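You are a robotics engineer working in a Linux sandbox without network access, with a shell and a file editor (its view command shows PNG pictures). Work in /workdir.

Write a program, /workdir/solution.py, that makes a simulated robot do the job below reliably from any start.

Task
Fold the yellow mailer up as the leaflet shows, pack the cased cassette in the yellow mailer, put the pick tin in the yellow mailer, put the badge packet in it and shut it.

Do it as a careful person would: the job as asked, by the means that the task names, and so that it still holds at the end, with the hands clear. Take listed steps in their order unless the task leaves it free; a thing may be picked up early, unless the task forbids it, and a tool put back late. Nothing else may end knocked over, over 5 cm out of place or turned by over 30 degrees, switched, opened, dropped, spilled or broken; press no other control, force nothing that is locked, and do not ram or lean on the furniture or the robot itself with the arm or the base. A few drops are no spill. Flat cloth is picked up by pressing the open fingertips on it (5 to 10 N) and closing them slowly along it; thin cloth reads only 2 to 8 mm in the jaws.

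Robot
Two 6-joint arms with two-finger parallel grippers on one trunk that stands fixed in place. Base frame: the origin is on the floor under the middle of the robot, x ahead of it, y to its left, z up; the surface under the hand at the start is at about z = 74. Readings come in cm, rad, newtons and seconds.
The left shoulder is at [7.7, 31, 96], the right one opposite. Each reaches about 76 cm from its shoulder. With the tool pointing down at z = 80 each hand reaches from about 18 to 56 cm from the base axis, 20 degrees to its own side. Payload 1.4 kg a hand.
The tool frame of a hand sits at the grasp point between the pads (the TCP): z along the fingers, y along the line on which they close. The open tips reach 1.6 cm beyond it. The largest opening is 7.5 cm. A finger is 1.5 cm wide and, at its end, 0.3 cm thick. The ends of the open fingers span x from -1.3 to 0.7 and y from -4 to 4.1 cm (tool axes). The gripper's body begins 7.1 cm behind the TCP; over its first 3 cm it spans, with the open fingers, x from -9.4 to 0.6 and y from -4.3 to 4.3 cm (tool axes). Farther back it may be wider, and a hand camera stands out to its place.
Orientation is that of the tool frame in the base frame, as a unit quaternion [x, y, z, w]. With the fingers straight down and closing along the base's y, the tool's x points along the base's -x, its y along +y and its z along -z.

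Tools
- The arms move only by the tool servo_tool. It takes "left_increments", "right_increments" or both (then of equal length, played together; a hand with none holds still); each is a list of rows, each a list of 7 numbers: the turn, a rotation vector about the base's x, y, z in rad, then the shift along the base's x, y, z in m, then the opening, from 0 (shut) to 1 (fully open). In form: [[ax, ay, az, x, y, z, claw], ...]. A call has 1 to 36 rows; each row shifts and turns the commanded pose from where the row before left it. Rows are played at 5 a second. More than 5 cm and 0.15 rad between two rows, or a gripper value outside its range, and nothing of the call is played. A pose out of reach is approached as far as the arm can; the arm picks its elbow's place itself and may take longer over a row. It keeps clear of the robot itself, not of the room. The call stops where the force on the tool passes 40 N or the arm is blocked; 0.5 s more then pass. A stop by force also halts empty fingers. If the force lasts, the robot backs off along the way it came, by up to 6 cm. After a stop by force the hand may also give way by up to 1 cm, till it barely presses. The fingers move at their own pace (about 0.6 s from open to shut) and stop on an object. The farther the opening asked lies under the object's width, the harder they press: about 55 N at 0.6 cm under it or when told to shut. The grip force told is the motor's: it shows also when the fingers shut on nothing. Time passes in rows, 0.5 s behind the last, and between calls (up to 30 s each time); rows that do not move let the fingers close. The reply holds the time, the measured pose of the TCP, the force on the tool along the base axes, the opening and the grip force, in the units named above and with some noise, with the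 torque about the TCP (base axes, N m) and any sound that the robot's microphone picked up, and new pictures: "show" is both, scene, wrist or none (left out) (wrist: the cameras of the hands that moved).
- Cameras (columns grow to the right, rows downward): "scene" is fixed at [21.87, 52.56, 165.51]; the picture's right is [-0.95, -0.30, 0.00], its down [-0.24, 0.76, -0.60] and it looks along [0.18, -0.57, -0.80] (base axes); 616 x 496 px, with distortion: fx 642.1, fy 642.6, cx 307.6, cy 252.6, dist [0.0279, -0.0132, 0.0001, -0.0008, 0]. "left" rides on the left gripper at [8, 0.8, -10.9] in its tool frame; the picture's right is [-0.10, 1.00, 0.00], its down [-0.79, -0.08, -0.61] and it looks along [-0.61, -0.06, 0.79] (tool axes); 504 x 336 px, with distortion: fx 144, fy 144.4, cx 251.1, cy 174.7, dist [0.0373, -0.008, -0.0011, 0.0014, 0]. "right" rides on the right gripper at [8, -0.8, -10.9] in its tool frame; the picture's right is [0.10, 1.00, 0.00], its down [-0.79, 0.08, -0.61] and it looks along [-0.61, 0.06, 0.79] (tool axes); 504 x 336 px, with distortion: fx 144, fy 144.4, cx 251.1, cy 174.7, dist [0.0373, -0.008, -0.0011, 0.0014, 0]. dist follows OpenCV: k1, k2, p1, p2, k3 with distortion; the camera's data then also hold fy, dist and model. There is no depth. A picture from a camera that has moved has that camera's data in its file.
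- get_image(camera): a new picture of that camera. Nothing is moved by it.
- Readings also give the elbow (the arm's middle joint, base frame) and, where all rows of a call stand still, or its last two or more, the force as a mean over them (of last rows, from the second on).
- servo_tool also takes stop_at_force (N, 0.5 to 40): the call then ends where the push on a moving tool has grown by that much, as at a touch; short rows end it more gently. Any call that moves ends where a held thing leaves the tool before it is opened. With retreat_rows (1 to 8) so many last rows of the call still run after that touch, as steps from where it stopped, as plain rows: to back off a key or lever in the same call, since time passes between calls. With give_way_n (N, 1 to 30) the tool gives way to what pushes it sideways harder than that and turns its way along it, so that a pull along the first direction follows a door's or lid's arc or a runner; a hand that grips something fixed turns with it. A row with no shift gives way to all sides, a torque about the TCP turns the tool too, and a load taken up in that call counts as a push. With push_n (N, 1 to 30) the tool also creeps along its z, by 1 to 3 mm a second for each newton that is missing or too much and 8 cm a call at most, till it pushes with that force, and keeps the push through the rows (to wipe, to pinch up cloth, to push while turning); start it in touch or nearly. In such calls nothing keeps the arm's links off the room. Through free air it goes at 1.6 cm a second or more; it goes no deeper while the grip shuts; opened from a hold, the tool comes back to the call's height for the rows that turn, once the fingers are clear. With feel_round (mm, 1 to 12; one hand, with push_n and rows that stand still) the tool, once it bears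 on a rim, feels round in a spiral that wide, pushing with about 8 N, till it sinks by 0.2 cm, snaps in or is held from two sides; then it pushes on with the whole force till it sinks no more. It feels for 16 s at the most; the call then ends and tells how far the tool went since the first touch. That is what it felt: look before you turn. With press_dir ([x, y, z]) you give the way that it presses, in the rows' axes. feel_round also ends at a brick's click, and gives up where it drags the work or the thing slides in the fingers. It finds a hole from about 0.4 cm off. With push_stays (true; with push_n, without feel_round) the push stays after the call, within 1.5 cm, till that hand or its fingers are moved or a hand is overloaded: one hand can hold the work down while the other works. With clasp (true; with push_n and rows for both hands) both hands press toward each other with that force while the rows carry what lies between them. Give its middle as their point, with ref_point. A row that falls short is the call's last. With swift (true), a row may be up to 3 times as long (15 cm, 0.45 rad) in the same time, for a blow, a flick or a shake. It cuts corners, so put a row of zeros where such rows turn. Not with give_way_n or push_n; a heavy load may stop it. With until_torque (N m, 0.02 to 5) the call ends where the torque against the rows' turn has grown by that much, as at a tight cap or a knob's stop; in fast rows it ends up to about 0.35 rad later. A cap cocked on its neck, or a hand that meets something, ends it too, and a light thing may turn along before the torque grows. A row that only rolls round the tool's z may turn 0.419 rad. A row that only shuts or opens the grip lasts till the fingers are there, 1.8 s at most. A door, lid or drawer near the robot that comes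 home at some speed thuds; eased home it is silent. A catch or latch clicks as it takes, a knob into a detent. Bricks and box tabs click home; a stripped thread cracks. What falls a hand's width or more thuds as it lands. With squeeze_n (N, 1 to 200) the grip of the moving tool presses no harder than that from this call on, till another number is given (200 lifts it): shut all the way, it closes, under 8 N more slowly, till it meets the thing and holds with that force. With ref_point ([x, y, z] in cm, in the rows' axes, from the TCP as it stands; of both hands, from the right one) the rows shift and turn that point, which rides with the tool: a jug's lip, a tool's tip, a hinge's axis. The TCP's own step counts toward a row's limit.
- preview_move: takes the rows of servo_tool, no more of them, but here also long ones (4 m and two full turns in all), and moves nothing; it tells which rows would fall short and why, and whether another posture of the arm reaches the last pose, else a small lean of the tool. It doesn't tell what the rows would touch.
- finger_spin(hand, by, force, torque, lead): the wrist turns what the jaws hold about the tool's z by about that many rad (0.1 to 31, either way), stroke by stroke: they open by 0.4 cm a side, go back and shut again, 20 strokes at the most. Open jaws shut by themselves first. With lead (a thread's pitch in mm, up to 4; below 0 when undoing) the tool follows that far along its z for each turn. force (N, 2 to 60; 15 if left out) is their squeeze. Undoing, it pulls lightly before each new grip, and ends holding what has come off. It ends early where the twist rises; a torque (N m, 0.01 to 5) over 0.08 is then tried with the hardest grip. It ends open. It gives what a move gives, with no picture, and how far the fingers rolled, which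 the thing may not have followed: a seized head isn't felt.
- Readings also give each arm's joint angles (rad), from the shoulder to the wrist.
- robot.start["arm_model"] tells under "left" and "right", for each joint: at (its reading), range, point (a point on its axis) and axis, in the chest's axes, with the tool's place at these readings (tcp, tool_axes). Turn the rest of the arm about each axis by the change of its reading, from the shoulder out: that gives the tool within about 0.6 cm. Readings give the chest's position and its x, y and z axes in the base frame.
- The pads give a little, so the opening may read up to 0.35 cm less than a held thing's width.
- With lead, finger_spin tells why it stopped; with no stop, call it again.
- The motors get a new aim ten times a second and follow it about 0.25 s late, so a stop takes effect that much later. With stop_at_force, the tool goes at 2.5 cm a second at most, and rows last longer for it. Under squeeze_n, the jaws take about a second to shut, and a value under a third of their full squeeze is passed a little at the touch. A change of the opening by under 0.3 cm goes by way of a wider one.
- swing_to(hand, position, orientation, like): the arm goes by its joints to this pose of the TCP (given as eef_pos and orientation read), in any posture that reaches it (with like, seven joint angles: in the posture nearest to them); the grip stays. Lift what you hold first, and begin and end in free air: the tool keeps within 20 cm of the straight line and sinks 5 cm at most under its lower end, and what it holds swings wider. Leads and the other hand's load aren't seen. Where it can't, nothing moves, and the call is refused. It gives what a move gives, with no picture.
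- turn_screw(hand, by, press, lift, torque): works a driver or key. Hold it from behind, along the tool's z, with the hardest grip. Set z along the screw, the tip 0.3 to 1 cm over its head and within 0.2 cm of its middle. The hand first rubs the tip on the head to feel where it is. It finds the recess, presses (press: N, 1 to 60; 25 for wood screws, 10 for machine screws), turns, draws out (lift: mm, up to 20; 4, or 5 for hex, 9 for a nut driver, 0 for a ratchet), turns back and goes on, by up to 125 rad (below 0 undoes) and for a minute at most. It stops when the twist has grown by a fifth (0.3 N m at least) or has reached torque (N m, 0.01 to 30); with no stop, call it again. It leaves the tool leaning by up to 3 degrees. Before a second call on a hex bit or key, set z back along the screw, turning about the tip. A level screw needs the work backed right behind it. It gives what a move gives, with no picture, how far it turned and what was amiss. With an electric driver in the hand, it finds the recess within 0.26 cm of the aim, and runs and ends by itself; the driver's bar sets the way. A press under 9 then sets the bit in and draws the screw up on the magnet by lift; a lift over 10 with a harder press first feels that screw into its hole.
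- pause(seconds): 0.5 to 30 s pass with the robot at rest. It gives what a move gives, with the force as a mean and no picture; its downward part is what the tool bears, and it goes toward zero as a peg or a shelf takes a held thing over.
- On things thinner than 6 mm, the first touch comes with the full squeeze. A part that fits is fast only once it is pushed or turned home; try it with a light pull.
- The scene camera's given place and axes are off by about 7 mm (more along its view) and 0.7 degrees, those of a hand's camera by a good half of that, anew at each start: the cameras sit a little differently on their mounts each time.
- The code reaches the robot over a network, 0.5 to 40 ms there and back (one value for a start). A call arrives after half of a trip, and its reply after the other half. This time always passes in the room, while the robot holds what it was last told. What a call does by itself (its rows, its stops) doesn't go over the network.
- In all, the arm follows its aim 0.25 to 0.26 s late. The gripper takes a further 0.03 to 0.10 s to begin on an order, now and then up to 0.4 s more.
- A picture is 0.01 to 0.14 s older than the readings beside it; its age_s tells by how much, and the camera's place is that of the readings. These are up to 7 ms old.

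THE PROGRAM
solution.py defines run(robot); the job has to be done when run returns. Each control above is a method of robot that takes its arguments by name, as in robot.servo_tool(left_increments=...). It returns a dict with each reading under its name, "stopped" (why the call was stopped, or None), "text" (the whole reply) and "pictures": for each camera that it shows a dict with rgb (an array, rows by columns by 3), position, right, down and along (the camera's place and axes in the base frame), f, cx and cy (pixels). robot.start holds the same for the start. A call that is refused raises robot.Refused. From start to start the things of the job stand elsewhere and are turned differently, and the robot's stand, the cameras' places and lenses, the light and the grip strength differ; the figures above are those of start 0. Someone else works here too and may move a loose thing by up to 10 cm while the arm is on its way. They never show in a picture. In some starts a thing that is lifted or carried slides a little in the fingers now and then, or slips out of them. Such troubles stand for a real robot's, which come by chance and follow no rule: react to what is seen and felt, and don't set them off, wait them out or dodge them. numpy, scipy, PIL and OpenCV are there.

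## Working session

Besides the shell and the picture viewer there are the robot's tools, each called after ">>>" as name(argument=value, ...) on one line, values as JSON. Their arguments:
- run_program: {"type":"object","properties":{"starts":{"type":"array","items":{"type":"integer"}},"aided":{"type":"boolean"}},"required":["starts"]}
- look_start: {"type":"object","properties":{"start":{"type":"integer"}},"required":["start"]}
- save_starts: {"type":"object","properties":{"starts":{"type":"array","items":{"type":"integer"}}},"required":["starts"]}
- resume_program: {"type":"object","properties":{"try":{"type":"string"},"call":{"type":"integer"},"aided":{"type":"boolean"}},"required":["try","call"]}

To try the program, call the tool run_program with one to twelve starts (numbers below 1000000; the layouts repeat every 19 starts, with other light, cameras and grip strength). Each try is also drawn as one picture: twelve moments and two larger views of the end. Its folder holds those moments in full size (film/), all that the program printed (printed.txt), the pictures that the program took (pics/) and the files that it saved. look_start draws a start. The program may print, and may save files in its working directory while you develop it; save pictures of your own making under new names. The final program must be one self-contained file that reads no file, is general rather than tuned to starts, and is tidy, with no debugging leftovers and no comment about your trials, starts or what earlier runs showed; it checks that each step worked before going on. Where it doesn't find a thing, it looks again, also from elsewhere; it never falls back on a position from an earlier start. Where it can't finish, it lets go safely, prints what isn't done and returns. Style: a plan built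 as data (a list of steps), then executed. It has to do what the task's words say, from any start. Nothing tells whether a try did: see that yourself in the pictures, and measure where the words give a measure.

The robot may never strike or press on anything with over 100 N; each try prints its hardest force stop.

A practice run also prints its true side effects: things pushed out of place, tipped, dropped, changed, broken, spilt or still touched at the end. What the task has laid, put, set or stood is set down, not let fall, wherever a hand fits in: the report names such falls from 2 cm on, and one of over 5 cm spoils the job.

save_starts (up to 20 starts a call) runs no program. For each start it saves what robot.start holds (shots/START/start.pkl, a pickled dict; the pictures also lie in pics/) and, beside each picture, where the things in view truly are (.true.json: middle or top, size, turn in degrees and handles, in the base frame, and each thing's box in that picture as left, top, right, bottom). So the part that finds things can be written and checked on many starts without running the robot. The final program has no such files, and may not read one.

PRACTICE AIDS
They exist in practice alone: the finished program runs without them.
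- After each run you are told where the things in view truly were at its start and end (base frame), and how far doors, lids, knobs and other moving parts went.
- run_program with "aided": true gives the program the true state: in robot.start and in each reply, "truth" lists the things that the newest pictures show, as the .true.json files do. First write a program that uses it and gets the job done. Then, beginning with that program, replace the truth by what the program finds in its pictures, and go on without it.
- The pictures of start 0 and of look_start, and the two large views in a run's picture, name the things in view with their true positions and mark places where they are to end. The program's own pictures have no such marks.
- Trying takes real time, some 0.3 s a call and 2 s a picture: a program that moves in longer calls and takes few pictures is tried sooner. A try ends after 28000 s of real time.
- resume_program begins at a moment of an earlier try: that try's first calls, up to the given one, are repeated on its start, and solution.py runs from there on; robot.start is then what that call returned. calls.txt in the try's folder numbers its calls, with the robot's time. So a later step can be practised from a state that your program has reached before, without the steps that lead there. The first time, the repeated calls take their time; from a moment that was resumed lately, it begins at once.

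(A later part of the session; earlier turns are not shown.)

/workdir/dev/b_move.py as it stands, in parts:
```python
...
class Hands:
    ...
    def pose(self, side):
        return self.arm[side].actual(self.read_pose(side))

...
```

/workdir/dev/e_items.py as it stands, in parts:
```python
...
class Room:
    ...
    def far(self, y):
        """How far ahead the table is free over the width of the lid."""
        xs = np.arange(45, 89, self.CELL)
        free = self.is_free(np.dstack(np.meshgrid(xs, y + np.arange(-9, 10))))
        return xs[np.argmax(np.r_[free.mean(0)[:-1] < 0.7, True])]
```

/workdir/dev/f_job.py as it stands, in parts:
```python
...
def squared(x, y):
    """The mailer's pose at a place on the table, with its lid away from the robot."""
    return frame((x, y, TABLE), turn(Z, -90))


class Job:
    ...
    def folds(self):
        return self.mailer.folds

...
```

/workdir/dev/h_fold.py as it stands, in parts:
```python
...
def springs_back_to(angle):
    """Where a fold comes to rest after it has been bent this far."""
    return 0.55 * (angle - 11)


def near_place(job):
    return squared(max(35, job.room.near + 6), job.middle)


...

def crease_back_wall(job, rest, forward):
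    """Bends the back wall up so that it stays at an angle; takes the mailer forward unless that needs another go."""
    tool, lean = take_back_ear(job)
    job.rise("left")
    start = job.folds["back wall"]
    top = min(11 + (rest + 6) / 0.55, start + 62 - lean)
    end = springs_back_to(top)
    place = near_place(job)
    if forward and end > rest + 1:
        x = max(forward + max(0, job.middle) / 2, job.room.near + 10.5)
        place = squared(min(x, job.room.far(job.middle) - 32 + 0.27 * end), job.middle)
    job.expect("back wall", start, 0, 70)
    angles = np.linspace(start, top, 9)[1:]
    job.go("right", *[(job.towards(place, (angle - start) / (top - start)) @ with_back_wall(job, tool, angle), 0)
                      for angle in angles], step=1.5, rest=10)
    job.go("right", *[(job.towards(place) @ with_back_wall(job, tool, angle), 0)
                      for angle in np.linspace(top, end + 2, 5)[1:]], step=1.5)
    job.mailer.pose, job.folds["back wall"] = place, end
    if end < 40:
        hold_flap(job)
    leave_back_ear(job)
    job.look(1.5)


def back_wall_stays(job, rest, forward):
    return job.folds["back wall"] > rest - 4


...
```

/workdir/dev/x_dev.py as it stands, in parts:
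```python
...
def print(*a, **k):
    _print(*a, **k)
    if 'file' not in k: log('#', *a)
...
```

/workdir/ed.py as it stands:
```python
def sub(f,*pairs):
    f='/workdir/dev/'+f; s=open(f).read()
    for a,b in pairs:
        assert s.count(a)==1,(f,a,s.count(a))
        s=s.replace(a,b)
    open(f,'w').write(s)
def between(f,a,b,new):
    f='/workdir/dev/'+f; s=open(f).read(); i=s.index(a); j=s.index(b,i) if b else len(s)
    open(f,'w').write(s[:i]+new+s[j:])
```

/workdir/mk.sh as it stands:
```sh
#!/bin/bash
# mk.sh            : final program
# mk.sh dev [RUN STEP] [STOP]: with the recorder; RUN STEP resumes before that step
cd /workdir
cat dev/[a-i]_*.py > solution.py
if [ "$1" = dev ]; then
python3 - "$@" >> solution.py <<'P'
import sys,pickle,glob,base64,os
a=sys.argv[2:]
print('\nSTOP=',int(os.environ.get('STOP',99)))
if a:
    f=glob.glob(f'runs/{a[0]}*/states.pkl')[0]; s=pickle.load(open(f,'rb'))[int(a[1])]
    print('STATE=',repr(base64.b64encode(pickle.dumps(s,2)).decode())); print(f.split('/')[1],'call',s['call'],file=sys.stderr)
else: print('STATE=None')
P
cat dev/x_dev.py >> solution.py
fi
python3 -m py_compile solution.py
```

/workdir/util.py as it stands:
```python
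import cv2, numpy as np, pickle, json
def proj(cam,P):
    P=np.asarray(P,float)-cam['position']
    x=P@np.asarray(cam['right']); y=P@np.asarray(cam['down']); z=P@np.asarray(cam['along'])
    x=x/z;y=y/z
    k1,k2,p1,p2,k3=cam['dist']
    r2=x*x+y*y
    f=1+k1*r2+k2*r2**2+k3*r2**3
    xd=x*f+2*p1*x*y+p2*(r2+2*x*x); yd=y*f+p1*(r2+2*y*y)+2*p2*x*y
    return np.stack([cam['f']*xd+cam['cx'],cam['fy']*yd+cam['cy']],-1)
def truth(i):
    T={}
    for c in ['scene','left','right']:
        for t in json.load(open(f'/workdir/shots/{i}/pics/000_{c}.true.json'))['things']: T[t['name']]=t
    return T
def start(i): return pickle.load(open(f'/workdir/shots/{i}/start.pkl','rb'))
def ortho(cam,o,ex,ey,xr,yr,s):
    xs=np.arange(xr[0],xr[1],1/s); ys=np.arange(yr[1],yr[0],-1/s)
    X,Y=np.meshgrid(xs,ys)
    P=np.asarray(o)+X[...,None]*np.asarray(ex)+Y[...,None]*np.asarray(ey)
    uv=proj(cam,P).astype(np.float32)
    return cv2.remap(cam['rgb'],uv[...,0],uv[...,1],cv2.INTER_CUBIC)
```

```bash
cd /workdir && cat dev/g_items.py dev/x_dev.py
```

```text
# ---------------------------------------------------------------- steps: looking round and making room

def survey(job):
    """Looks at the blank from several sides, which also calibrates the arms, then finds the rest."""
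    mailer = job.mailer
    views = job.views()
    mailer.search(views, 25, 180)
    middle = np.clip(mailer.pose[1, 3], -12, 2)
    for x, aside, height, yaw, lean, toward in [(38, 12, 15, 0, 10, 0), (42, 17, 14, 0, 55, 90), (32, 15, 15, 70, 10, 0),
                                                (45, 12, 16, 0, 50, 0), (38, 29, 22, 0, 20, 0)]:
        job.move({side: [(put((x, middle - sign * aside, TABLE + height), attitude(sign * yaw, lean, sign * toward)), JAWS)]
                  for side, sign in SIDES.items()}, WORLD, rest=2)
        views += job.views()
    mailer.search(views[::2], 12, 40)
    mailer.errors = mailer.fit(views, np.geomspace(6, 0.5, 14), (3, 3, 0.1, 1, 1, 10))[0]
    if not mailer.track(views, 1, {}) or min(np.divide(*mailer.support(views[camera::3])) for camera in range(3)) < 0.6:
        raise Trouble("the cameras do not agree on the flat mailer")
    for item in job.items.values():
        if item.search(views[:3] + views[-6:]) < 0.62:
            find(job, item)
    job.room = Room(views, mailer, job.items.values())
    job.middle = best_middle(job)


def find(job, item):
    """Looks for an item from more and more places."""
    sign = SIDES[item.side]
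    for x, y in [(None, None), (36, 24), (46, 14), (30, 10), (44, 36), (30, 38)]:
        if x:
            job.go(item.side, (put((x, -sign * y, TABLE + 22), attitude(0, 25, 0)), JAWS), base=WORLD, rest=2)
        if item.search(job.views("scene", item.side)) > 0.62:
            return
    raise Trouble(f"the {item.name} is not to be seen")


def flat_place(job, y):
    """Where the blank is to lie for folding: on the table's edge at most, and short of what stands behind."""
    return squared(min(max(35, job.room.near + 6), job.room.far(y) - 32), y)


# Where the leaning hands pass low over the table, as (half width, from y, to y) in the blank's frame.
SWEPT_LOW = [(27, -3, 19)]
SWEPT_TALL = {"ears": [(35.5, 8.5, 29), (29.5, -1.5, 9), (26.5, -16, 0)], "walls": [(36.5, -16, 9), (22, 0, 33)]}


def barred(job, item, middle, stages):
    """A test for the points that the blank or a hand will sweep over in these stages of the work at this y."""
    flat = flat_place(job, middle)
    places = [blend(job.mailer.pose, flat, share) for share in np.linspace(0, 1, 6)] + [squared(41, middle)]
    places = [invert(place) for place in places]
    swept = [area for stage in stages for area in SWEPT_TALL[stage]] if item.size[2] > 3 else SWEPT_LOW

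    def test(points):
        x, y, _ = carry(invert(flat), points).T
        return (any(np.any((abs(x) < half) & (low < y) & (y < high)) for half, low, high in swept)
                or any(job.mailer.covers(carry(place, points)).any() for place in places))
    return test


def in_the_way(job, middle, stage, margin):
    """The items that have to be moved before a stage, the outermost first."""
    items = [item for item in job.items.values() if (stage == "ears" or item.size[2] > 3)
             and barred(job, item, middle, [stage])(item.footprint(item.pose, margin, margin))]
    return sorted(items, key=lambda item: -abs(item.pose[1, 3] - middle))


def way_out(job, item, middle, stage):
    """A way to take an item to where it can stay for the rest of the folding, or at least for this stage."""
    lasting = stage == "ears" and item.size[2] > 3 and way_aside(job, item, barred(job, item, middle, SWEPT_TALL))
    return lasting or way_aside(job, item, barred(job, item, middle, [stage]))


def best_middle(job):
    """The y for the folding that needs few things moved, with a place for each of them."""
    def trouble(middle):
        moves = len(in_the_way(job, middle, "ears", 1) + in_the_way(job, middle, "walls", 1))
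        return 10 * moves + abs(middle - job.mailer.pose[1, 3]) / 2 + (middle + 4) ** 2 / 4

    def homeless(middle):
        poses, count = {item: item.pose for item in job.items.values()}, 0
        for item in in_the_way(job, middle, "ears", 0.5):
            way = way_out(job, item, middle, "ears")
            count += way is None
            item.pose = way[1] if way else item.pose
        for item, pose in poses.items():
            item.pose = pose
        return count

    counts = {}
    for middle in sorted(range(-12, 5, 2), key=trouble):
        counts[middle] = homeless(middle)
        if not counts[middle]:
            break
    return min(counts, key=counts.get)


def make_room(job, stage):
    for item in in_the_way(job, job.middle, stage, 0.5):
        if way_out(job, item, job.middle, stage):
            move_aside(job, item, lambda: way_out(job, item, job.middle, stage))


def has_room(job, stage):
    return not any(way_out(job, item, job.middle, stage) for item in in_the_way(job, job.middle, stage, -0.5))


def square_up(job):
    """Slides the blank to its place under the fingertips of both hands. It slips, so they go farther than it has to."""
    job.look(2)
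    if is_square(job):
        return
    place = flat_place(job, job.middle)
    ends = np.array([[-12, 0, 0], [12, 0, 0]])
    shares = np.linspace(0, min(1.6, 12 / abs(carry(job.towards(place), ends) - ends).max()), 8)

    def path_for(x, y, lean):
        rotation = job.towards(place)[:3, :3] @ attitude(90, lean, 90 + np.sign(x) * 30)
        return [put(carry(job.towards(place, share), (x, y, 0)), rotation) for share in shares]

    spots = {}
    for side, sign in SIDES.items():
        choices = [(sign * x, y, lean) for lean in (0, 15, 30) for x, y in ((12, 0), (10, 6), (16, 0), (10, -5), (9, 12))]
        spots[side] = job.easiest(side, choices, lambda spot: [raised(pose, z) for pose in path_for(*spot) for z in (0, 12)])
    job.move({side: [(raised(path_for(*spots[side])[0], 12), 0)] for side in SIDES})
    job.look(2)
    job.move({side: [(raised(path_for(*spots[side])[0], 2), 0)] for side in SIDES})
    job.move({side: [(raised(path_for(*spots[side])[0], -1.2), 0)] for side in SIDES}, step=1.0)
    job.drag({side: [raised(pose, -1.2) for pose in path_for(*spots[side])[1:]] for side in SIDES})
    job.mailer.pose = job.mailer.pose @ job.towards(place, shares[-1] / 1.6)
    job.stand_by()
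    job.look(3)


def is_square(job):
    offset = gap(job.mailer.pose, flat_place(job, job.middle))
    return np.hypot(*offset[:2]) < 2.5 and abs(np.degrees(offset[5])) < 6


# ---------------------------------------------------------------- steps: picking and packing

Grasp = namedtuple("Grasp", "skew short lean flip")


def packing_grasps(item, skews=(0, 12, -12)):
    return [Grasp(*values) for values in product(skews, [0], (20, 26) if item.size[0] < 8 else (0, 10, 20), (0, 180))]


def all_grasps():
    return [Grasp(*values) for values in product((0, 12, -12, 24, -24), (0, 1.5), (0, 15, 30, -20, -30, 40, 48), (0, 180))]


def holding(item, grasp, skewed=False):
    """The tool's pose in an item's frame. A skewed grasp turns the item square as the fingers shut."""
    height = max(item.size[2] - 2.5, 0.3 + 0.65 * np.sin(np.radians(abs(grasp.lean))))
    tool = put((-grasp.short, 0, height - item.size[2] / 2), attitude(*np.array([grasp.skew * skewed, grasp.lean, grasp.skew * skewed])))
    return frame(rotation=turn(Z, grasp.flip)) @ tool


def hovering(item, tool):
    """Where the hand takes its last look; a standing item shows its colour only from the side."""
    return frame(7 * Z + 12 * tool[:3, 1] * np.sign(tool[1, 1]) * (item.size[2] > 3)) @ tool


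def can_take(job, item, pose, grasp):
    tool = pose @ holding(item, grasp, True)
    tips = carry(tool, list(product((-2, 0.7), (-4.3, 4.3), [1])))
    others = [other for other in job.items.values() if other is not item and not other.packed]
    return (not any(other.covers(tips, 0).any() for other in others)
            and job.hands.reaches(item.side, tool, raised(tool, 9), hovering(item, tool)))


def can_pack(job, item, pose, **limits):
    return any(can_take(job, item, pose, grasp) for grasp in packing_grasps(item, **limits))


def sidle_up(item, tool):
    """A way round an item that barely fits the jaws: one finger comes down beside it and pushes, the other follows."""
    def tipped(angle, push):
        aside = JAWS / 2 - item.size[1] / 2 + push
        return about(carry(tool, (0, JAWS / 2 - aside, 1.6)), along, angle) @ tool @ frame((0, -aside, 0))

    along = unit(np.cross(Z, tool[:3, 1]))
    return [raised(tipped(17, -1.4), 3), tipped(17, -1.4), tipped(17, 0.8), tipped(0, 1.3)]


def pick_up(job, item, plan):
    """Lifts an item, looking again just before. The plan gives a grasp and a place for it, which are returned."""
    side, opening = item.side, min(JAWS, item.size[1] + 3.3)
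    for _ in range(4):
        way = plan()
        if way is None:
            raise Trouble(f"there is no way to move the {item.name}")
        before, grasp = item.pose, way[0]
        tool = before @ holding(item, grasp, True)
        job.go(side, (hovering(item, tool), opening), base=WORLD, rest=2)
        match, item.pose = item.fit(job.views(side), before, Item.SLIDING)
        change = gap(before, item.pose)
        if match < 0.5:
            find(job, item)
        elif np.linalg.norm(change[:3]) < 2 and abs(change[5]) < 0.2:
            tool = item.pose @ holding(item, grasp, True)
            tight = opening - item.size[1] < 1.5
            poses = sidle_up(item, tool) if tight else [raised(tool, 4.5), tool]
            job.go(side, (raised(tool, 6), opening), base=WORLD)
            job.go(side, *[(pose, opening) for pose in poses], base=WORLD, step=0.8 if tight else 1.5)
            job.pinch(side, item.size[1] - 0.5, item.size[1] + 0.4, squeeze_n=25)
            job.go(side, (raised(poses[-1], 4), 0), base=WORLD, step=1.5)
            return way
    raise Trouble(f"the {item.name} keeps moving")


def set_down(job, item, tool, above, base):
    """Lowers the held item till the tool is at this pose, lets go and backs out the same way."""
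    side = item.side
    job.go(side, (above, 0), base=base, step=3)
    job.check_hold(side, item.size[1] - 0.5, item.size[1] + 0.4)
    job.go(side, (tool, 0), base=base, step=1.5, rest=2)
    opening = min(JAWS, job.hands.width(side) + 1.0)
    job.grip(side, opening, rest=2)
    job.go(side, (above, opening), base=base, step=1.5, squeeze_n=200)


def free_places(job, item, is_barred):
    """Places on the item's side of the table from which it can be packed, the nearest first."""
    others = [other for other in job.items.values() if other is not item and not other.packed]
    spots = product(np.arange(22, 62, 1.5), np.arange(6, 54, 1.5) * -SIDES[item.side])
    for x, y in sorted(spots, key=lambda xy: np.linalg.norm(xy - item.pose[:2, 3])):
        centre = np.array([[x, y, TABLE]])
        if not job.room.is_free(centre).all() or is_barred(centre):
            continue
        for yaw in range(-80, 100, 20):
            place = frame((x, y, item.pose[2, 3]), turn(Z, yaw))
            fingers = item.footprint(place, 0.5, 2)
            if (job.room.is_free(fingers).all() and item.footprint(place, 0, 0)[:, 1].min() > job.room.right
                    and not any(other.covers(fingers, 0.5).any() for other in others)
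                    and not is_barred(item.footprint(place, 1.2, 1.2)) and can_pack(job, item, place, skews=[0])):
                yield place
                yield place @ frame(rotation=turn(Z, 180))


def way_aside(job, item, is_barred):
    """A grasp, and a free place not barred to which it can take the item; None if there is none."""
    places = list(islice(free_places(job, item, is_barred), 100))
    for grasp in all_grasps():
        if places and can_take(job, item, item.pose, grasp):
            start = raised(item.pose @ holding(item, grasp, True), 4)
            for place in places:
                tool = place @ holding(item, grasp)
                if job.hands.reaches(item.side, tool, *[blend(start, raised(tool, 4), share) for share in (1, 0.75, 0.5, 0.25)]):
                    return grasp, place
    return None


def move_aside(job, item, plan):
    grasp, item.pose = pick_up(job, item, plan)
    tool = item.pose @ holding(item, grasp)
    set_down(job, item, tool, raised(tool, 4), WORLD)
    job.stand_by(item.side)
    find(job, item)


def pack(job, name, x):
    """Puts an item in the box: a standing one along the back wall, a lying one on the floor or on the cassette."""
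    def plan():
        return next(((grasp, None) for grasp in packing_grasps(item) if can_take(job, item, item.pose, grasp)), None)

    def near_box(points):
        return (abs(carry(invert(job.mailer.pose), points)[:, 0]) < 19).any()

    item, cassette = job.items[name], job.items["cased cassette"]
    side = item.side
    find(job, item)
    if plan() is None:
        move_aside(job, item, lambda: way_aside(job, item, near_box))
    grasp, _ = pick_up(job, item, plan)
    standing = item.size[2] > 3
    height = CARD + item.size[2] / 2
    if standing:
        place = frame((x, 3.4, height), turn(X, 6) @ turn(Z, 180))
    elif item is cassette:
        place = frame((x, 0, height), turn(Z, 180))
    else:
        place = frame((x, -1.1, height + cassette.size[2] * (cassette.size[2] < 3)), turn(Z, 90))
    tool = place @ holding(item, grasp._replace(flip=0))
    above = frame((0, -2.4 * standing, 10)) @ tool
    job.go(side, (raised(job.aim(side), 4), 0), (frame((SIDES[side] * 14, -1, 1)) @ above, 0), step=3)
    job.check_hold(side, item.size[1] - 0.5, item.size[1] + 0.4)
    set_down(job, item, tool, above, None)
    job.stand_by(side)


def is_packed(job, name, x):
    item = job.items[name]
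    item.packed = max(item.area_in_box(view, job.mailer.pose) for view in job.look()) > 6
    return item.packed
import pickle, base64, sys, time, traceback
np.set_printoptions(precision=1, suppress=True, linewidth=200)
LOG = open('log.txt', 'w')
def log(*a):
    print(*a, file=LOG); LOG.flush()
def short(n):
    return ''.join(w[0] for w in n.split()) if ' ' in n else n
def plain(v):
    if isinstance(v, np.ndarray): return ('nd', v.tolist())
    if isinstance(v, dict): return {k: plain(x) for k, x in v.items()}
    if isinstance(v, np.generic): return v.item()
    if isinstance(v, (list, tuple)): return type(v)(plain(x) for x in v)
    return v
def unplain(v):
    if isinstance(v, tuple) and len(v) == 2 and v[0] == 'nd': return np.array(v[1])
    if isinstance(v, dict): return {k: unplain(x) for k, x in v.items()}
    if isinstance(v, (list, tuple)): return type(v)(unplain(x) for x in v)
    return v
class Spy:
    def __init__(s, robot):
        s.real, s.start, s.Refused, s.calls, s.pics, s.job = robot, robot.start, robot.Refused, 0, 0, None
        s.truth, s.shown, s.t, s.lastpics, s.looks = {}, {}, 0, {}, []
        s.take(robot.start)
    def take(s, r):
        for t in r.get('truth') or []: s.truth[t['name']] = t
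        s.t = r.get('time_s', s.t)
    def angles(s):
        return {k[14:].replace(' flap', ''): t['now'] for k, t in s.truth.items() if 'now' in t and k.startswith('yellow')}
    def pose(s):
        m = s.truth.get('yellow mailer')
        return m and np.array([*m['centre'], m['yaw'], m['tilt']])
    def where(s):
        names = [f for f in traceback.extract_stack()[:-2] if f.name not in ('play', 'move', 'go', 'grip', 'pinch', 'both', 'carry_out', 'run', 'dev_run', '<module>', '<listcomp>', 'moved', 'servo_tool', 'pause') and f.filename == log.__code__.co_filename]
        return '>'.join(f'{f.name[:12]}:{f.lineno}' for f in names[-2:])
    def moved(s, r, sides):
        s.calls += 1; s.take(r); out = f'{s.calls} t{s.t:.0f} {s.where()}'
        job = s.job
        for h in sides:
            job.hands.reading = r
            tip = carry(invert(job.mailer.pose) @ job.hands.pose(h), [0, 0, 1.6])
            lag = invert(job.mailer.pose)[:3, :3] @ gap(job.hands.read_pose(h), job.hands.command[h])[:3]
            out += f" {h[0].upper()}{tip} lag{lag} F{(invert(job.mailer.pose)[:3,:3]@r[h+'_force']).round().astype(int)} w{r[h+'_gripper_width']:.2f}" + (f" g{r[h+'_grasp_force']:.0f}" if r[h+'_gripper_width']>0.5 and r[h+'_grasp_force']>1 else '')
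        out = ' '.join(out.split()).replace('[ ', '[')
        A = s.angles()
        ch = {k: v for k, v in A.items() if abs(v - s.shown.get(k, 0)) > 3}; s.shown.update(ch)
        if ch: out += ' | ' + ' '.join(f'{short(k)}={v:.0f}' for k, v in ch.items())
        p = s.pose()
        if p is not None and (abs(p - s.shown.get('M', 0)) > [0.4, 0.4, 0.4, 2, 3]).any(): s.shown['M'] = p; out += f' M{p}'
        for n in ('cased cassette', 'pick tin', 'badge packet'):
            t = s.truth.get(n)
            if t:
                p = np.array([*t['centre'], t['yaw'], t['tilt']])
                if (abs(p - s.shown.get(n, 0)) > [0.6, 0.6, 0.6, 5, 5]).any(): s.shown[n] = p; out += f' {n.split()[1]}{p}'
        for line in r['text'].splitlines():
            if 'heard' in line or 'reach' in line: out += ' !' + line.strip().replace('approached as far as the arm can: ','')[:90]
        if r['stopped']: out += ' STOP ' + str(r['stopped'])[:66]
        log(out)
        return r
    def servo_tool(s, **k):
        return s.moved(s.real.servo_tool(**k), [h for h in SIDES if h + '_increments' in k])
    def swing_to(s, **k):
        return s.moved(s.real.swing_to(**k), [k['hand']])
    def pause(s, **k):
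        return s.moved(s.real.pause(**k), [])
    def get_image(s, camera):
        r = s.real.get_image(camera=camera); s.calls += 1; s.pics += 1; s.take(r)
        s.lastpics[camera] = s.pics
        return r
def snapshot(job):
    spy = job.robot
    part = lambda o, *skip: {k: v for k, v in vars(o).items() if k not in skip}
    room = job.room and {**part(job.room), 'free': np.packbits(job.room.free).tobytes()}
    return plain(dict(call=spy.calls, truth=spy.truth, start={k: spy.start[k] for k in ('arm_model', 'chest position')},
                hands=part(job.hands, 'robot', 'arm', 'reading'), mailer=part(job.mailer, 'hands', 'outline'),
                items={n: part(i) for n, i in job.items.items()}, room=room, job=part(job, 'robot', 'hands', 'mailer', 'items', 'room')))
def restore(job, st):
    vars(job.hands).update(st['hands']); vars(job.mailer).update(st['mailer']); vars(job).update(st['job'])
    job.mailer.locked.add('base')
    for n, i in job.items.items(): vars(i).update(st['items'][n])
    if st['room']:
        job.room = Room.__new__(Room); vars(job.room).update(st['room'])
        job.room.free = np.unpackbits(np.frombuffer(st['room']['free'], np.uint8)).reshape(Room.SHAPE) > 0
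    for h in SIDES: job.hands.arm[h].error = job.mailer.errors[job.mailer.columns(h)]
_track = Mailer.track
def track(self, views, doubt, ranges):
    spy = self.hands.robot
    rec = dict(pics=dict(spy.lastpics), doubt=doubt, ranges=dict(ranges), call=spy.calls, truth=dict(spy.truth),
               reading={k: v for k, v in self.hands.reading.items() if k.startswith(('left', 'right'))},
               mailer={k: v for k, v in vars(self).items() if k not in ('hands', 'outline')})
    rec = plain(rec); rec['mailer']['locked'] = set(self.locked); t0 = time.process_time()
    ok = _track(self, views, doubt, ranges)
    spy.looks.append(rec); pickle.dump(spy.looks, open('looks.pkl', 'wb'), 2)
    f, c = self.support(views); A = spy.angles(); p = spy.pose()
    est = np.array([*self.pose[:3, 3], bearing(self.pose)])
    out = f'   LOOK{len(spy.looks)-1} pics..{spy.pics} {"ok" if ok else "FAILED"} {f/max(c,1):.2f}/{c} {time.process_time()-t0:.1f}s M{est}'
    if p is not None: out += f' err{np.r_[est[:2]-p[:2], wrap(est[3]-p[3])]}'
    out += ' ' + ' '.join(f'{short(k)}={v:.0f}' + (f'({A[k]:.0f})' if k in A else '') for k, v in self.folds.items() if k in ranges or abs(v - A.get(k, v)) > 6)
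    log(out)
    return ok
Mailer.track = track
_search, _fit = Item.search, Item.fit
DEPTH = [0]
def item_note(self, kind, match, pose):
    spy = SPY[0]; t = spy.truth.get(self.name)
    est = np.array([*pose[:3, 3], bearing(pose)]) if pose is not None else None
    log(f'   {kind} {self.name} pics..{spy.pics} {match:.2f} {est} size{self.size}' + (f" err{np.r_[est[:3]-t['centre'], wrap(est[3]-t['yaw'],180)]}" if t and pose is not None else ''))
def isearch(self, *a, **k):
    DEPTH[0] += 1; m = _search(self, *a, **k); DEPTH[0] -= 1; item_note(self, 'SEARCH', m, self.pose); return m
def ifit(self, *a, **k):
    r = _fit(self, *a, **k)
    if not DEPTH[0]: item_note(self, 'FIT', *r)
    return r
Item.search, Item.fit = isearch, ifit
SPY = []
_print = print
def print(*a, **k):
    _print(*a, **k)
    if 'file' not in k: log('#', *a)
def run(robot):
    st = STATE and unplain(pickle.loads(base64.b64decode(STATE)))
    spy = Spy(robot); SPY.append(spy)
    if st:
        spy.start.update(st['start']); spy.calls = st['call']; spy.truth = {**st['truth'], **spy.truth}
        spy.shown = spy.angles()
    job = spy.job = Job(spy); states = {}
    if st: restore(job, st)
    for index, step in enumerate(PLAN):
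        if st and index < st['index']: continue
        states[index] = {**snapshot(job), 'index': index}; pickle.dump(states, open('states.pkl', 'wb'), 2)
        if index >= STOP: print('stopped before', index, 't', spy.t); return
        log(f'== {index} {step.title} call {spy.calls} t {spy.t:.0f}')
        try: ok = carry_out(job, step)
        except Exception:
            print(traceback.format_exc()[-900:]); return
        if not ok: print('FAILED at', index, step.title, 't', spy.t); return
    print('ALL DONE t', spy.t)
```

```bash
cd /workdir && python3 - <<'P'
from ed import *
sub('h_fold.py',
('''def crease_back_wall(job, rest, forward):''',
'''def forward_place(job, x, wall):
    """A place near this x from which the lid, raised with the back wall, stays short of what stands behind."""
    x = max(x + max(0, job.middle) / 2, job.room.near + 10.5)
    return squared(min(x, job.room.far(job.middle) - 32 + 0.27 * wall), job.middle)


def crease_back_wall(job, rest, forward):'''),
('''    end = springs_back_to(top)
    place = near_place(job)
    if forward and end > rest + 1:
        x = max(forward + max(0, job.middle) / 2, job.room.near + 10.5)
        place = squared(min(x, job.room.far(job.middle) - 32 + 0.27 * end), job.middle)
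''',
'''    end = max(start, springs_back_to(top))
    place = forward_place(job, forward, end) if forward and (end > rest + 1 or start > rest - 4) else near_place(job)
'''),
('''    return job.folds["back wall"] > rest - 4
''',
'''    behind = forward and forward_place(job, forward, rest)[0, 3] - job.mailer.pose[0, 3] > 2.5
    return job.folds["back wall"] > rest - 4 and not behind
'''))
P
./mk.sh dev; (python3 dry.py 0 1 2 3 4 5 6 7 8 9 > /tmp/d1.txt 2>&1 &) ; python3 dry.py 10 11 12 13 14 15 16 17 18 > /tmp/d2.txt 2>&1; sleep 15; cat /tmp/d1.txt /tmp/d2.txt | cut -c1-200
```

```text
0 x 19.5 1582 mid -6 1s [cassette [ 45. -39.]->[ 36. -39.] lean 0] [cassette [ 36. -39.]->[ 51. -36.] lean 0] [tin [65. 20.]->[48. 21.] lean 40] 
1 x 31.5 1540 mid 2 2s [cassette [ 44. -31.]->[ 39. -32.] lean 0] [cassette [ 39. -32.]->[ 52. -27.] lean 0] 
2 x 29.0 1638 mid -6 2s [cassette [ 56. -41.]->[ 35. -41.] lean 15] [tin [47. 21.]->[39. 26.] lean 0] [cassette [ 36. -40.]->[ 48. -37.] lean 0] [packet [68. 10.]->[60. 21.] lean 48] 
3 x 17.5 1573 mid -6 1s [packet [37. 21.]->[52. 24.] lean 0] [tin [40.  9.]->[53. 13.] lean 0] 
4 x 18.0 1618 mid -6 2s [cassette [ 52. -38.]->[ 35. -39.] lean 15] [packet [28. 20.]->[51. 27.] lean 0] [tin [49.  8.]->[60. 32.] lean 30] [cassette [ 36. -39.]->[ 51. -37.] lean 0] 
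5 x 21.0 1522 mid -6 0s [packet [51. 20.]->[51. 26.] lean 0] [cassette [ 35. -38.]->[ 52. -33.] lean 0] 
6 x 17.5 1599 mid -4 2s [cassette [ 50. -36.]->[ 32. -37.] lean 30] [tin [27. 22.]->[27. 24.] lean 0] [cassette [ 33. -38.]->[ 49. -36.] lean 0] 
7 x 25.5 1578 mid -6 2s [tin [45. 19.]->[36. 26.] lean 0] [packet [34.  5.]->[58. 20.] lean 0] 
8 x 31.0 590 mid 4 3s [cassette [ 57. -31.]->[ 38. -32.] lean 30] [tin [58. 32.]->[59. 33.] lean 15] [cassette [ 39. -32.]->[ 49. -27.] lean 0] FAIL 10 the left hand cannot reach [25. 14. 81.] [('stan
9 x 25.5 1525 mid -8 2s [packet [42. 17.]->[31. 23.] lean 0] [tin [51. 10.]->[59. 10.] lean 30] 
10 x 17.0 1577 mid 2 6s [cassette [ 44. -30.]->[ 33. -30.] lean 0] [packet [34. 33.]->[34. 33.] lean 0] [cassette [ 33. -30.]->[ 49. -28.] lean 0] 
11 x 21.5 1626 mid -4 5s [cassette [ 49. -35.]->[ 35. -36.] lean 15] [tin [42. 25.]->[43. 27.] lean 0] [packet [33. 21.]->[30. 26.] lean 0] [cassette [ 35. -36.]->[ 55. -36.] lean 15] 
12 x 21.0 1552 mid -2 1s [cassette [ 41. -32.]->[ 30. -33.] lean 0] [cassette [ 30. -33.]->[ 54. -31.] lean 0] 
13 x 18.0 1568 mid 0 1s [tin [50. 20.]->[55. 21.] lean 0] [packet [22. 34.]->[24. 32.] lean 20] 
14 x 29.5 1553 mid 0 1s [packet [51. 26.]->[59. 26.] lean 15] [tin [69. 14.]->[51. 21.] lean 48] 
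15 x 20.0 1559 mid 2 9s [packet [39. 22.]->[54. 22.] lean 0] [tin [56. 13.]->[60. 26.] lean 30] 
16 x 31.0 1478 mid -6 6s [tin [47. 17.]->[37. 26.] lean 0] 
17 x 18.5 1562 mid 0 2s [packet [33. 25.]->[52. 30.] lean 0] [tin [21. 13.]->[55. 20.] lean 20] 
18 x 16.0 1551 mid -4 1s [tin [38. 18.]->[25. 26.] lean 0] [packet [51.  8.]->[56. 15.] lean 15] 
```

```bash
cd /workdir && cat dry.py | head -90; grep -n "FAIL" /tmp/d1.txt | cut -c150-600; sed -n '/^class Room/,$p' dev/e_items.py
```

```text
# dry run of the plan against a robot that just follows its commands
import time,pickle,sys,glob
for f in sorted(glob.glob('/workdir/dev/[a-i]_*.py')): exec(open(f).read())
from util import truth
np.set_printoptions(precision=1,suppress=True,linewidth=200)
class Robot:
    class Refused(Exception): pass
    def __init__(s,i):
        s.start=pickle.load(open(f'/workdir/shots/{i}/start.pkl','rb')); s.tr=truth(i); s.rows=0
        s.T={h:frame(s.start[h+'_eef_pos'],Rotation.from_quat(s.start[h+'_orientation']).as_matrix()) for h in SIDES}; s.w={h:7.5 for h in SIDES}; s.notes={}
    def reply(s):
        r={'stopped':None,'text':'heard: click'}
        for h,T in s.T.items():
            r[h+'_eef_pos']=T[:3,3]; r[h+'_orientation']=Rotation.from_matrix(T[:3,:3]).as_quat(); r[h+'_force']=[0,0,27]; r[h+'_gripper_width']=s.w[h]
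        return r
    def note(s,k,v):
        k=(s.step,k); s.notes[k]=min(v,s.notes.get(k,v))
    def servo_tool(s,**k):
        for n in range(max(len(k.get(h+'_increments',[])) for h in SIDES)):
            s.rows+=1
            for h in SIDES:
                if h+'_increments' not in k: continue
                row=k[h+'_increments'][n]; assert np.linalg.norm(row[:3])<0.15 and np.linalg.norm(row[3:6])<0.05,row
                T=s.T[h].copy(); T[:3,:3]=spin(row[:3])@T[:3,:3]; T[:3,3]+=100*np.array(row[3:6]); s.T[h]=T; s.w[h]=row[6]*7.5
                q=carry(T,Hands.CORNERS); d=np.maximum(q[:,0]-16,np.maximum(q[:,2]-86.3,abs(q[:,1])-42)).min()
                if d<0.7: s.note('plate '+h[0],d)
                if q[:,2].min()<74.5: s.note('table '+h[0],q[:,2].min()-74)
                room=s.H.arm[h].solve(T)[1]
                if room<0.04: s.note('room '+h[0],room*100)
            a,b=(carry(s.T[h],BODY[:,:3]) for h in SIDES); d=(np.linalg.norm(a[:,None]-b,axis=2)-BODY[:,3:]-BODY[:,3]).min()
            if d<1: s.note('hands',d)
        return s.reply()
    def pause(s,**k): return s.reply()
BODY=beads(((-4.4,0,-11,3.2),(-4.4,0,-24,4.0)),((0,0,-11,0.8),(8,0,-11,1.6)),*[((x,-3,-8.5,1.7),(x,3,-8.5,1.7)) for x in(-0.8,-4.4,-8)])
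def survey_(job):
    r=job.robot; tr=r.tr; m=job.mailer; V=[m.view(c,p) for c,p in r.start['pictures'].items()]
    t=tr['yellow mailer']; m.pose=frame([*t['centre'][:2],TABLE],turn(Z,t['yaw']))
    for n,it in job.items.items(): it.pose=frame(tr[n]['centre'],turn(Z,tr[n]['yaw']))
    V=[m.view(c,p) for c,p in r.start['pictures'].items()]; job.room=Room(V,m,job.items.values()); job.views=lambda *a:V
    t0=time.time(); job.middle=best_middle(job); r.log+=f'mid {job.middle} {time.time()-t0:.0f}s'; job.stand_by()
def look(job,doubt=1):
    for k,v in job.unsure.items():
        if v==(0,60): job.folds[k]+=10
    job.unsure={}
Job.look=look; Job.check_hold=lambda *a:0; Item.search=lambda *a:1; Item.fit=lambda s,v,p,f:(1,p); find=lambda *a:0
import traceback
old=set_down
def set_down(job,item,tool,above,base):
    if base is not None: job.robot.log+=f' [{item.name.split()[1]} {job.hands.aim[item.side][:2,3].round()}->{tool[:2,3].round()} lean {np.degrees(np.arccos(-tool[2,2])):.0f}]'
    old(job,item,tool,above,base)
for i in map(int,sys.argv[1:]) if sys.argv[1:] else range(19):
    r=Robot(i); job=Job(r); r.H=job.hands; r.log=''
    for n,st in enumerate(PLAN):
        r.step=n
        if n==3: job.mailer.pose=frame([*np.random.uniform(-2,2,2),0])@flat_place(job,job.middle)@frame(rotation=turn(Z,np.random.uniform(-6,6)))
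        try: (survey_ if n==0 else st.act)(job,*st.arguments)
        except Trouble as e:
            r.log+=f' FAIL {n} {e} {[(a.name,a.lineno) for a in traceback.extract_tb(e.__traceback__)[1:3]]}'; break
    print(i,'x',job.room and job.room.near,r.rows,r.log,' '.join(f'{k[0]}:{k[1]} {v:.1f}' for k,v in r.notes.items()))
L 10 the left hand cannot reach [25. 14. 81.] [('stand_front_wall', 159), ('go', 68)] 
class Room:
    """A map, in cells of half a cm, of where the table is free of everything but the things of the job."""

    CELL, CORNER, SHAPE = 0.5, np.array([10.0, -60.0]), (160, 240)

    def __init__(self, views, mailer, items):
        ground = np.dstack([*np.mgrid[:self.SHAPE[0], :self.SHAPE[1]] * self.CELL + self.CORNER[:, None, None],
                            np.full(self.SHAPE, TABLE)])
        busy, seen = 0, 0
        for view in views:
            pixels, distance = view.pixels(ground), np.linalg.norm(ground - view.eye, axis=2)
            layers, hsv = view.sample(pixels), view.sample(pixels, view.hsv)
            shown = cv2.erode((layers[..., 2] > distance).astype(np.uint8), np.ones((5, 5), np.uint8))
            contrast = cv2.morphologyEx(layers[..., 1], cv2.MORPH_GRADIENT, np.ones((3, 3), np.uint8))
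            weight = shown * (view.lens[0, 0] / distance) ** 2 * (view.eye[2] - TABLE) / distance
            busy, seen = busy + weight * ((contrast > 0.13) | (hsv[..., 1] > 0.3)), seen + weight
        plain = (seen > 0) & (busy < 0.5 * seen)
        blank = mailer.covers(carry(invert(mailer.pose), ground))
        ours = blank | np.any([item.covers(ground, 1.0) for item in items], axis=0)
        ours = cv2.dilate(ours.astype(np.uint8), np.ones((7, 7), np.uint8)) > 0
        free = cv2.morphologyEx((plain | ours).astype(np.uint8), cv2.MORPH_OPEN, np.ones((5, 5), np.uint8))
        labels = cv2.connectedComponents(free, connectivity=4)[1]
        free = labels == np.bincount(labels[blank]).argmax()
        first = free.argmax(0)[free.any(0)]
        self.near = self.CORNER[0] + self.CELL * np.median(first)
        self.free = free & (ground[..., 0] >= self.near)
        # The table's right edge shows poorly, so only what the things stand on now is trusted.
        self.right = min(item.footprint(item.pose, 0.3, 0.3)[:, 1].min() for item in items)

    def is_free(self, points):
        cells = np.round((points[..., :2] - self.CORNER) / self.CELL).astype(int)
        cells = np.clip(cells, 0, np.array(self.SHAPE) - 1)
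        return self.free[cells[..., 0], cells[..., 1]]

    def far(self, y):
        """How far ahead the table is free over the width of the lid."""
        xs = np.arange(45, 89, self.CELL)
        free = self.is_free(np.dstack(np.meshgrid(xs, y + np.arange(-9, 10))))
        return xs[np.argmax(np.r_[free.mean(0)[:-1] < 0.7, True])]
```

```bash
cd /workdir && cat > /tmp/t.py <<'P'
import sys
sys.argv=['dry.py','8']
src=open('/workdir/dry.py').read()
exec(src)
print([ (y,job.room.far(y)) for y in range(-12,6,2)], job.mailer.pose[:2,3], job.folds['back wall'])
P
python3 /tmp/t.py | cut -c1-600; ls runs | tail -30
```

```text
8 x 31.0 590 mid 4 3s [cassette [ 57. -31.]->[ 38. -32.] lean 30] [tin [58. 32.]->[59. 33.] lean 15] [cassette [ 39. -32.]->[ 49. -27.] lean 0] FAIL 10 the left hand cannot reach [25. 14. 81.] [('stand_front_wall', 159), ('go', 68)] 
[(-12, np.float64(62.5)), (-10, np.float64(63.0)), (-8, np.float64(63.5)), (-6, np.float64(63.5)), (-4, np.float64(63.5)), (-2, np.float64(63.5)), (0, np.float64(64.5)), (2, np.float64(64.5)), (4, np.float64(79.0))] [37.  4.] 43.45
065_start6
066_start0
066_start16
066_start3
066_start8
067_start0
067_start16
067_start3
067_start8
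068_start19
068_start22
068_start27
068_start35
069_start19
070_start19
070_start20
070_start21
070_start24
071_start20
071_start21
071_start29
071_start35
072_start20
072_start21
072_start29
073_start29
074_start26
074_start32
074_start39
074_start41
```

```bash
cd /workdir && python3 - <<'P'
s=open('dry.py').read()
s=s.replace("        try: (survey_ if n==0 else st.act)(job,*st.arguments)\n","        try:\n            (survey_ if n==0 else st.act)(job,*st.arguments)\n            if n in (6,8,9) and not st.check(job,*st.arguments): r.log+=f' again{n}'; st.act(job,*st.arguments)\n")
open('dry.py','w').write(s)
P
python3 dry.py 8 | cut -c150-600; ./mk.sh dev; nproc
```

```text
n9 
2
```

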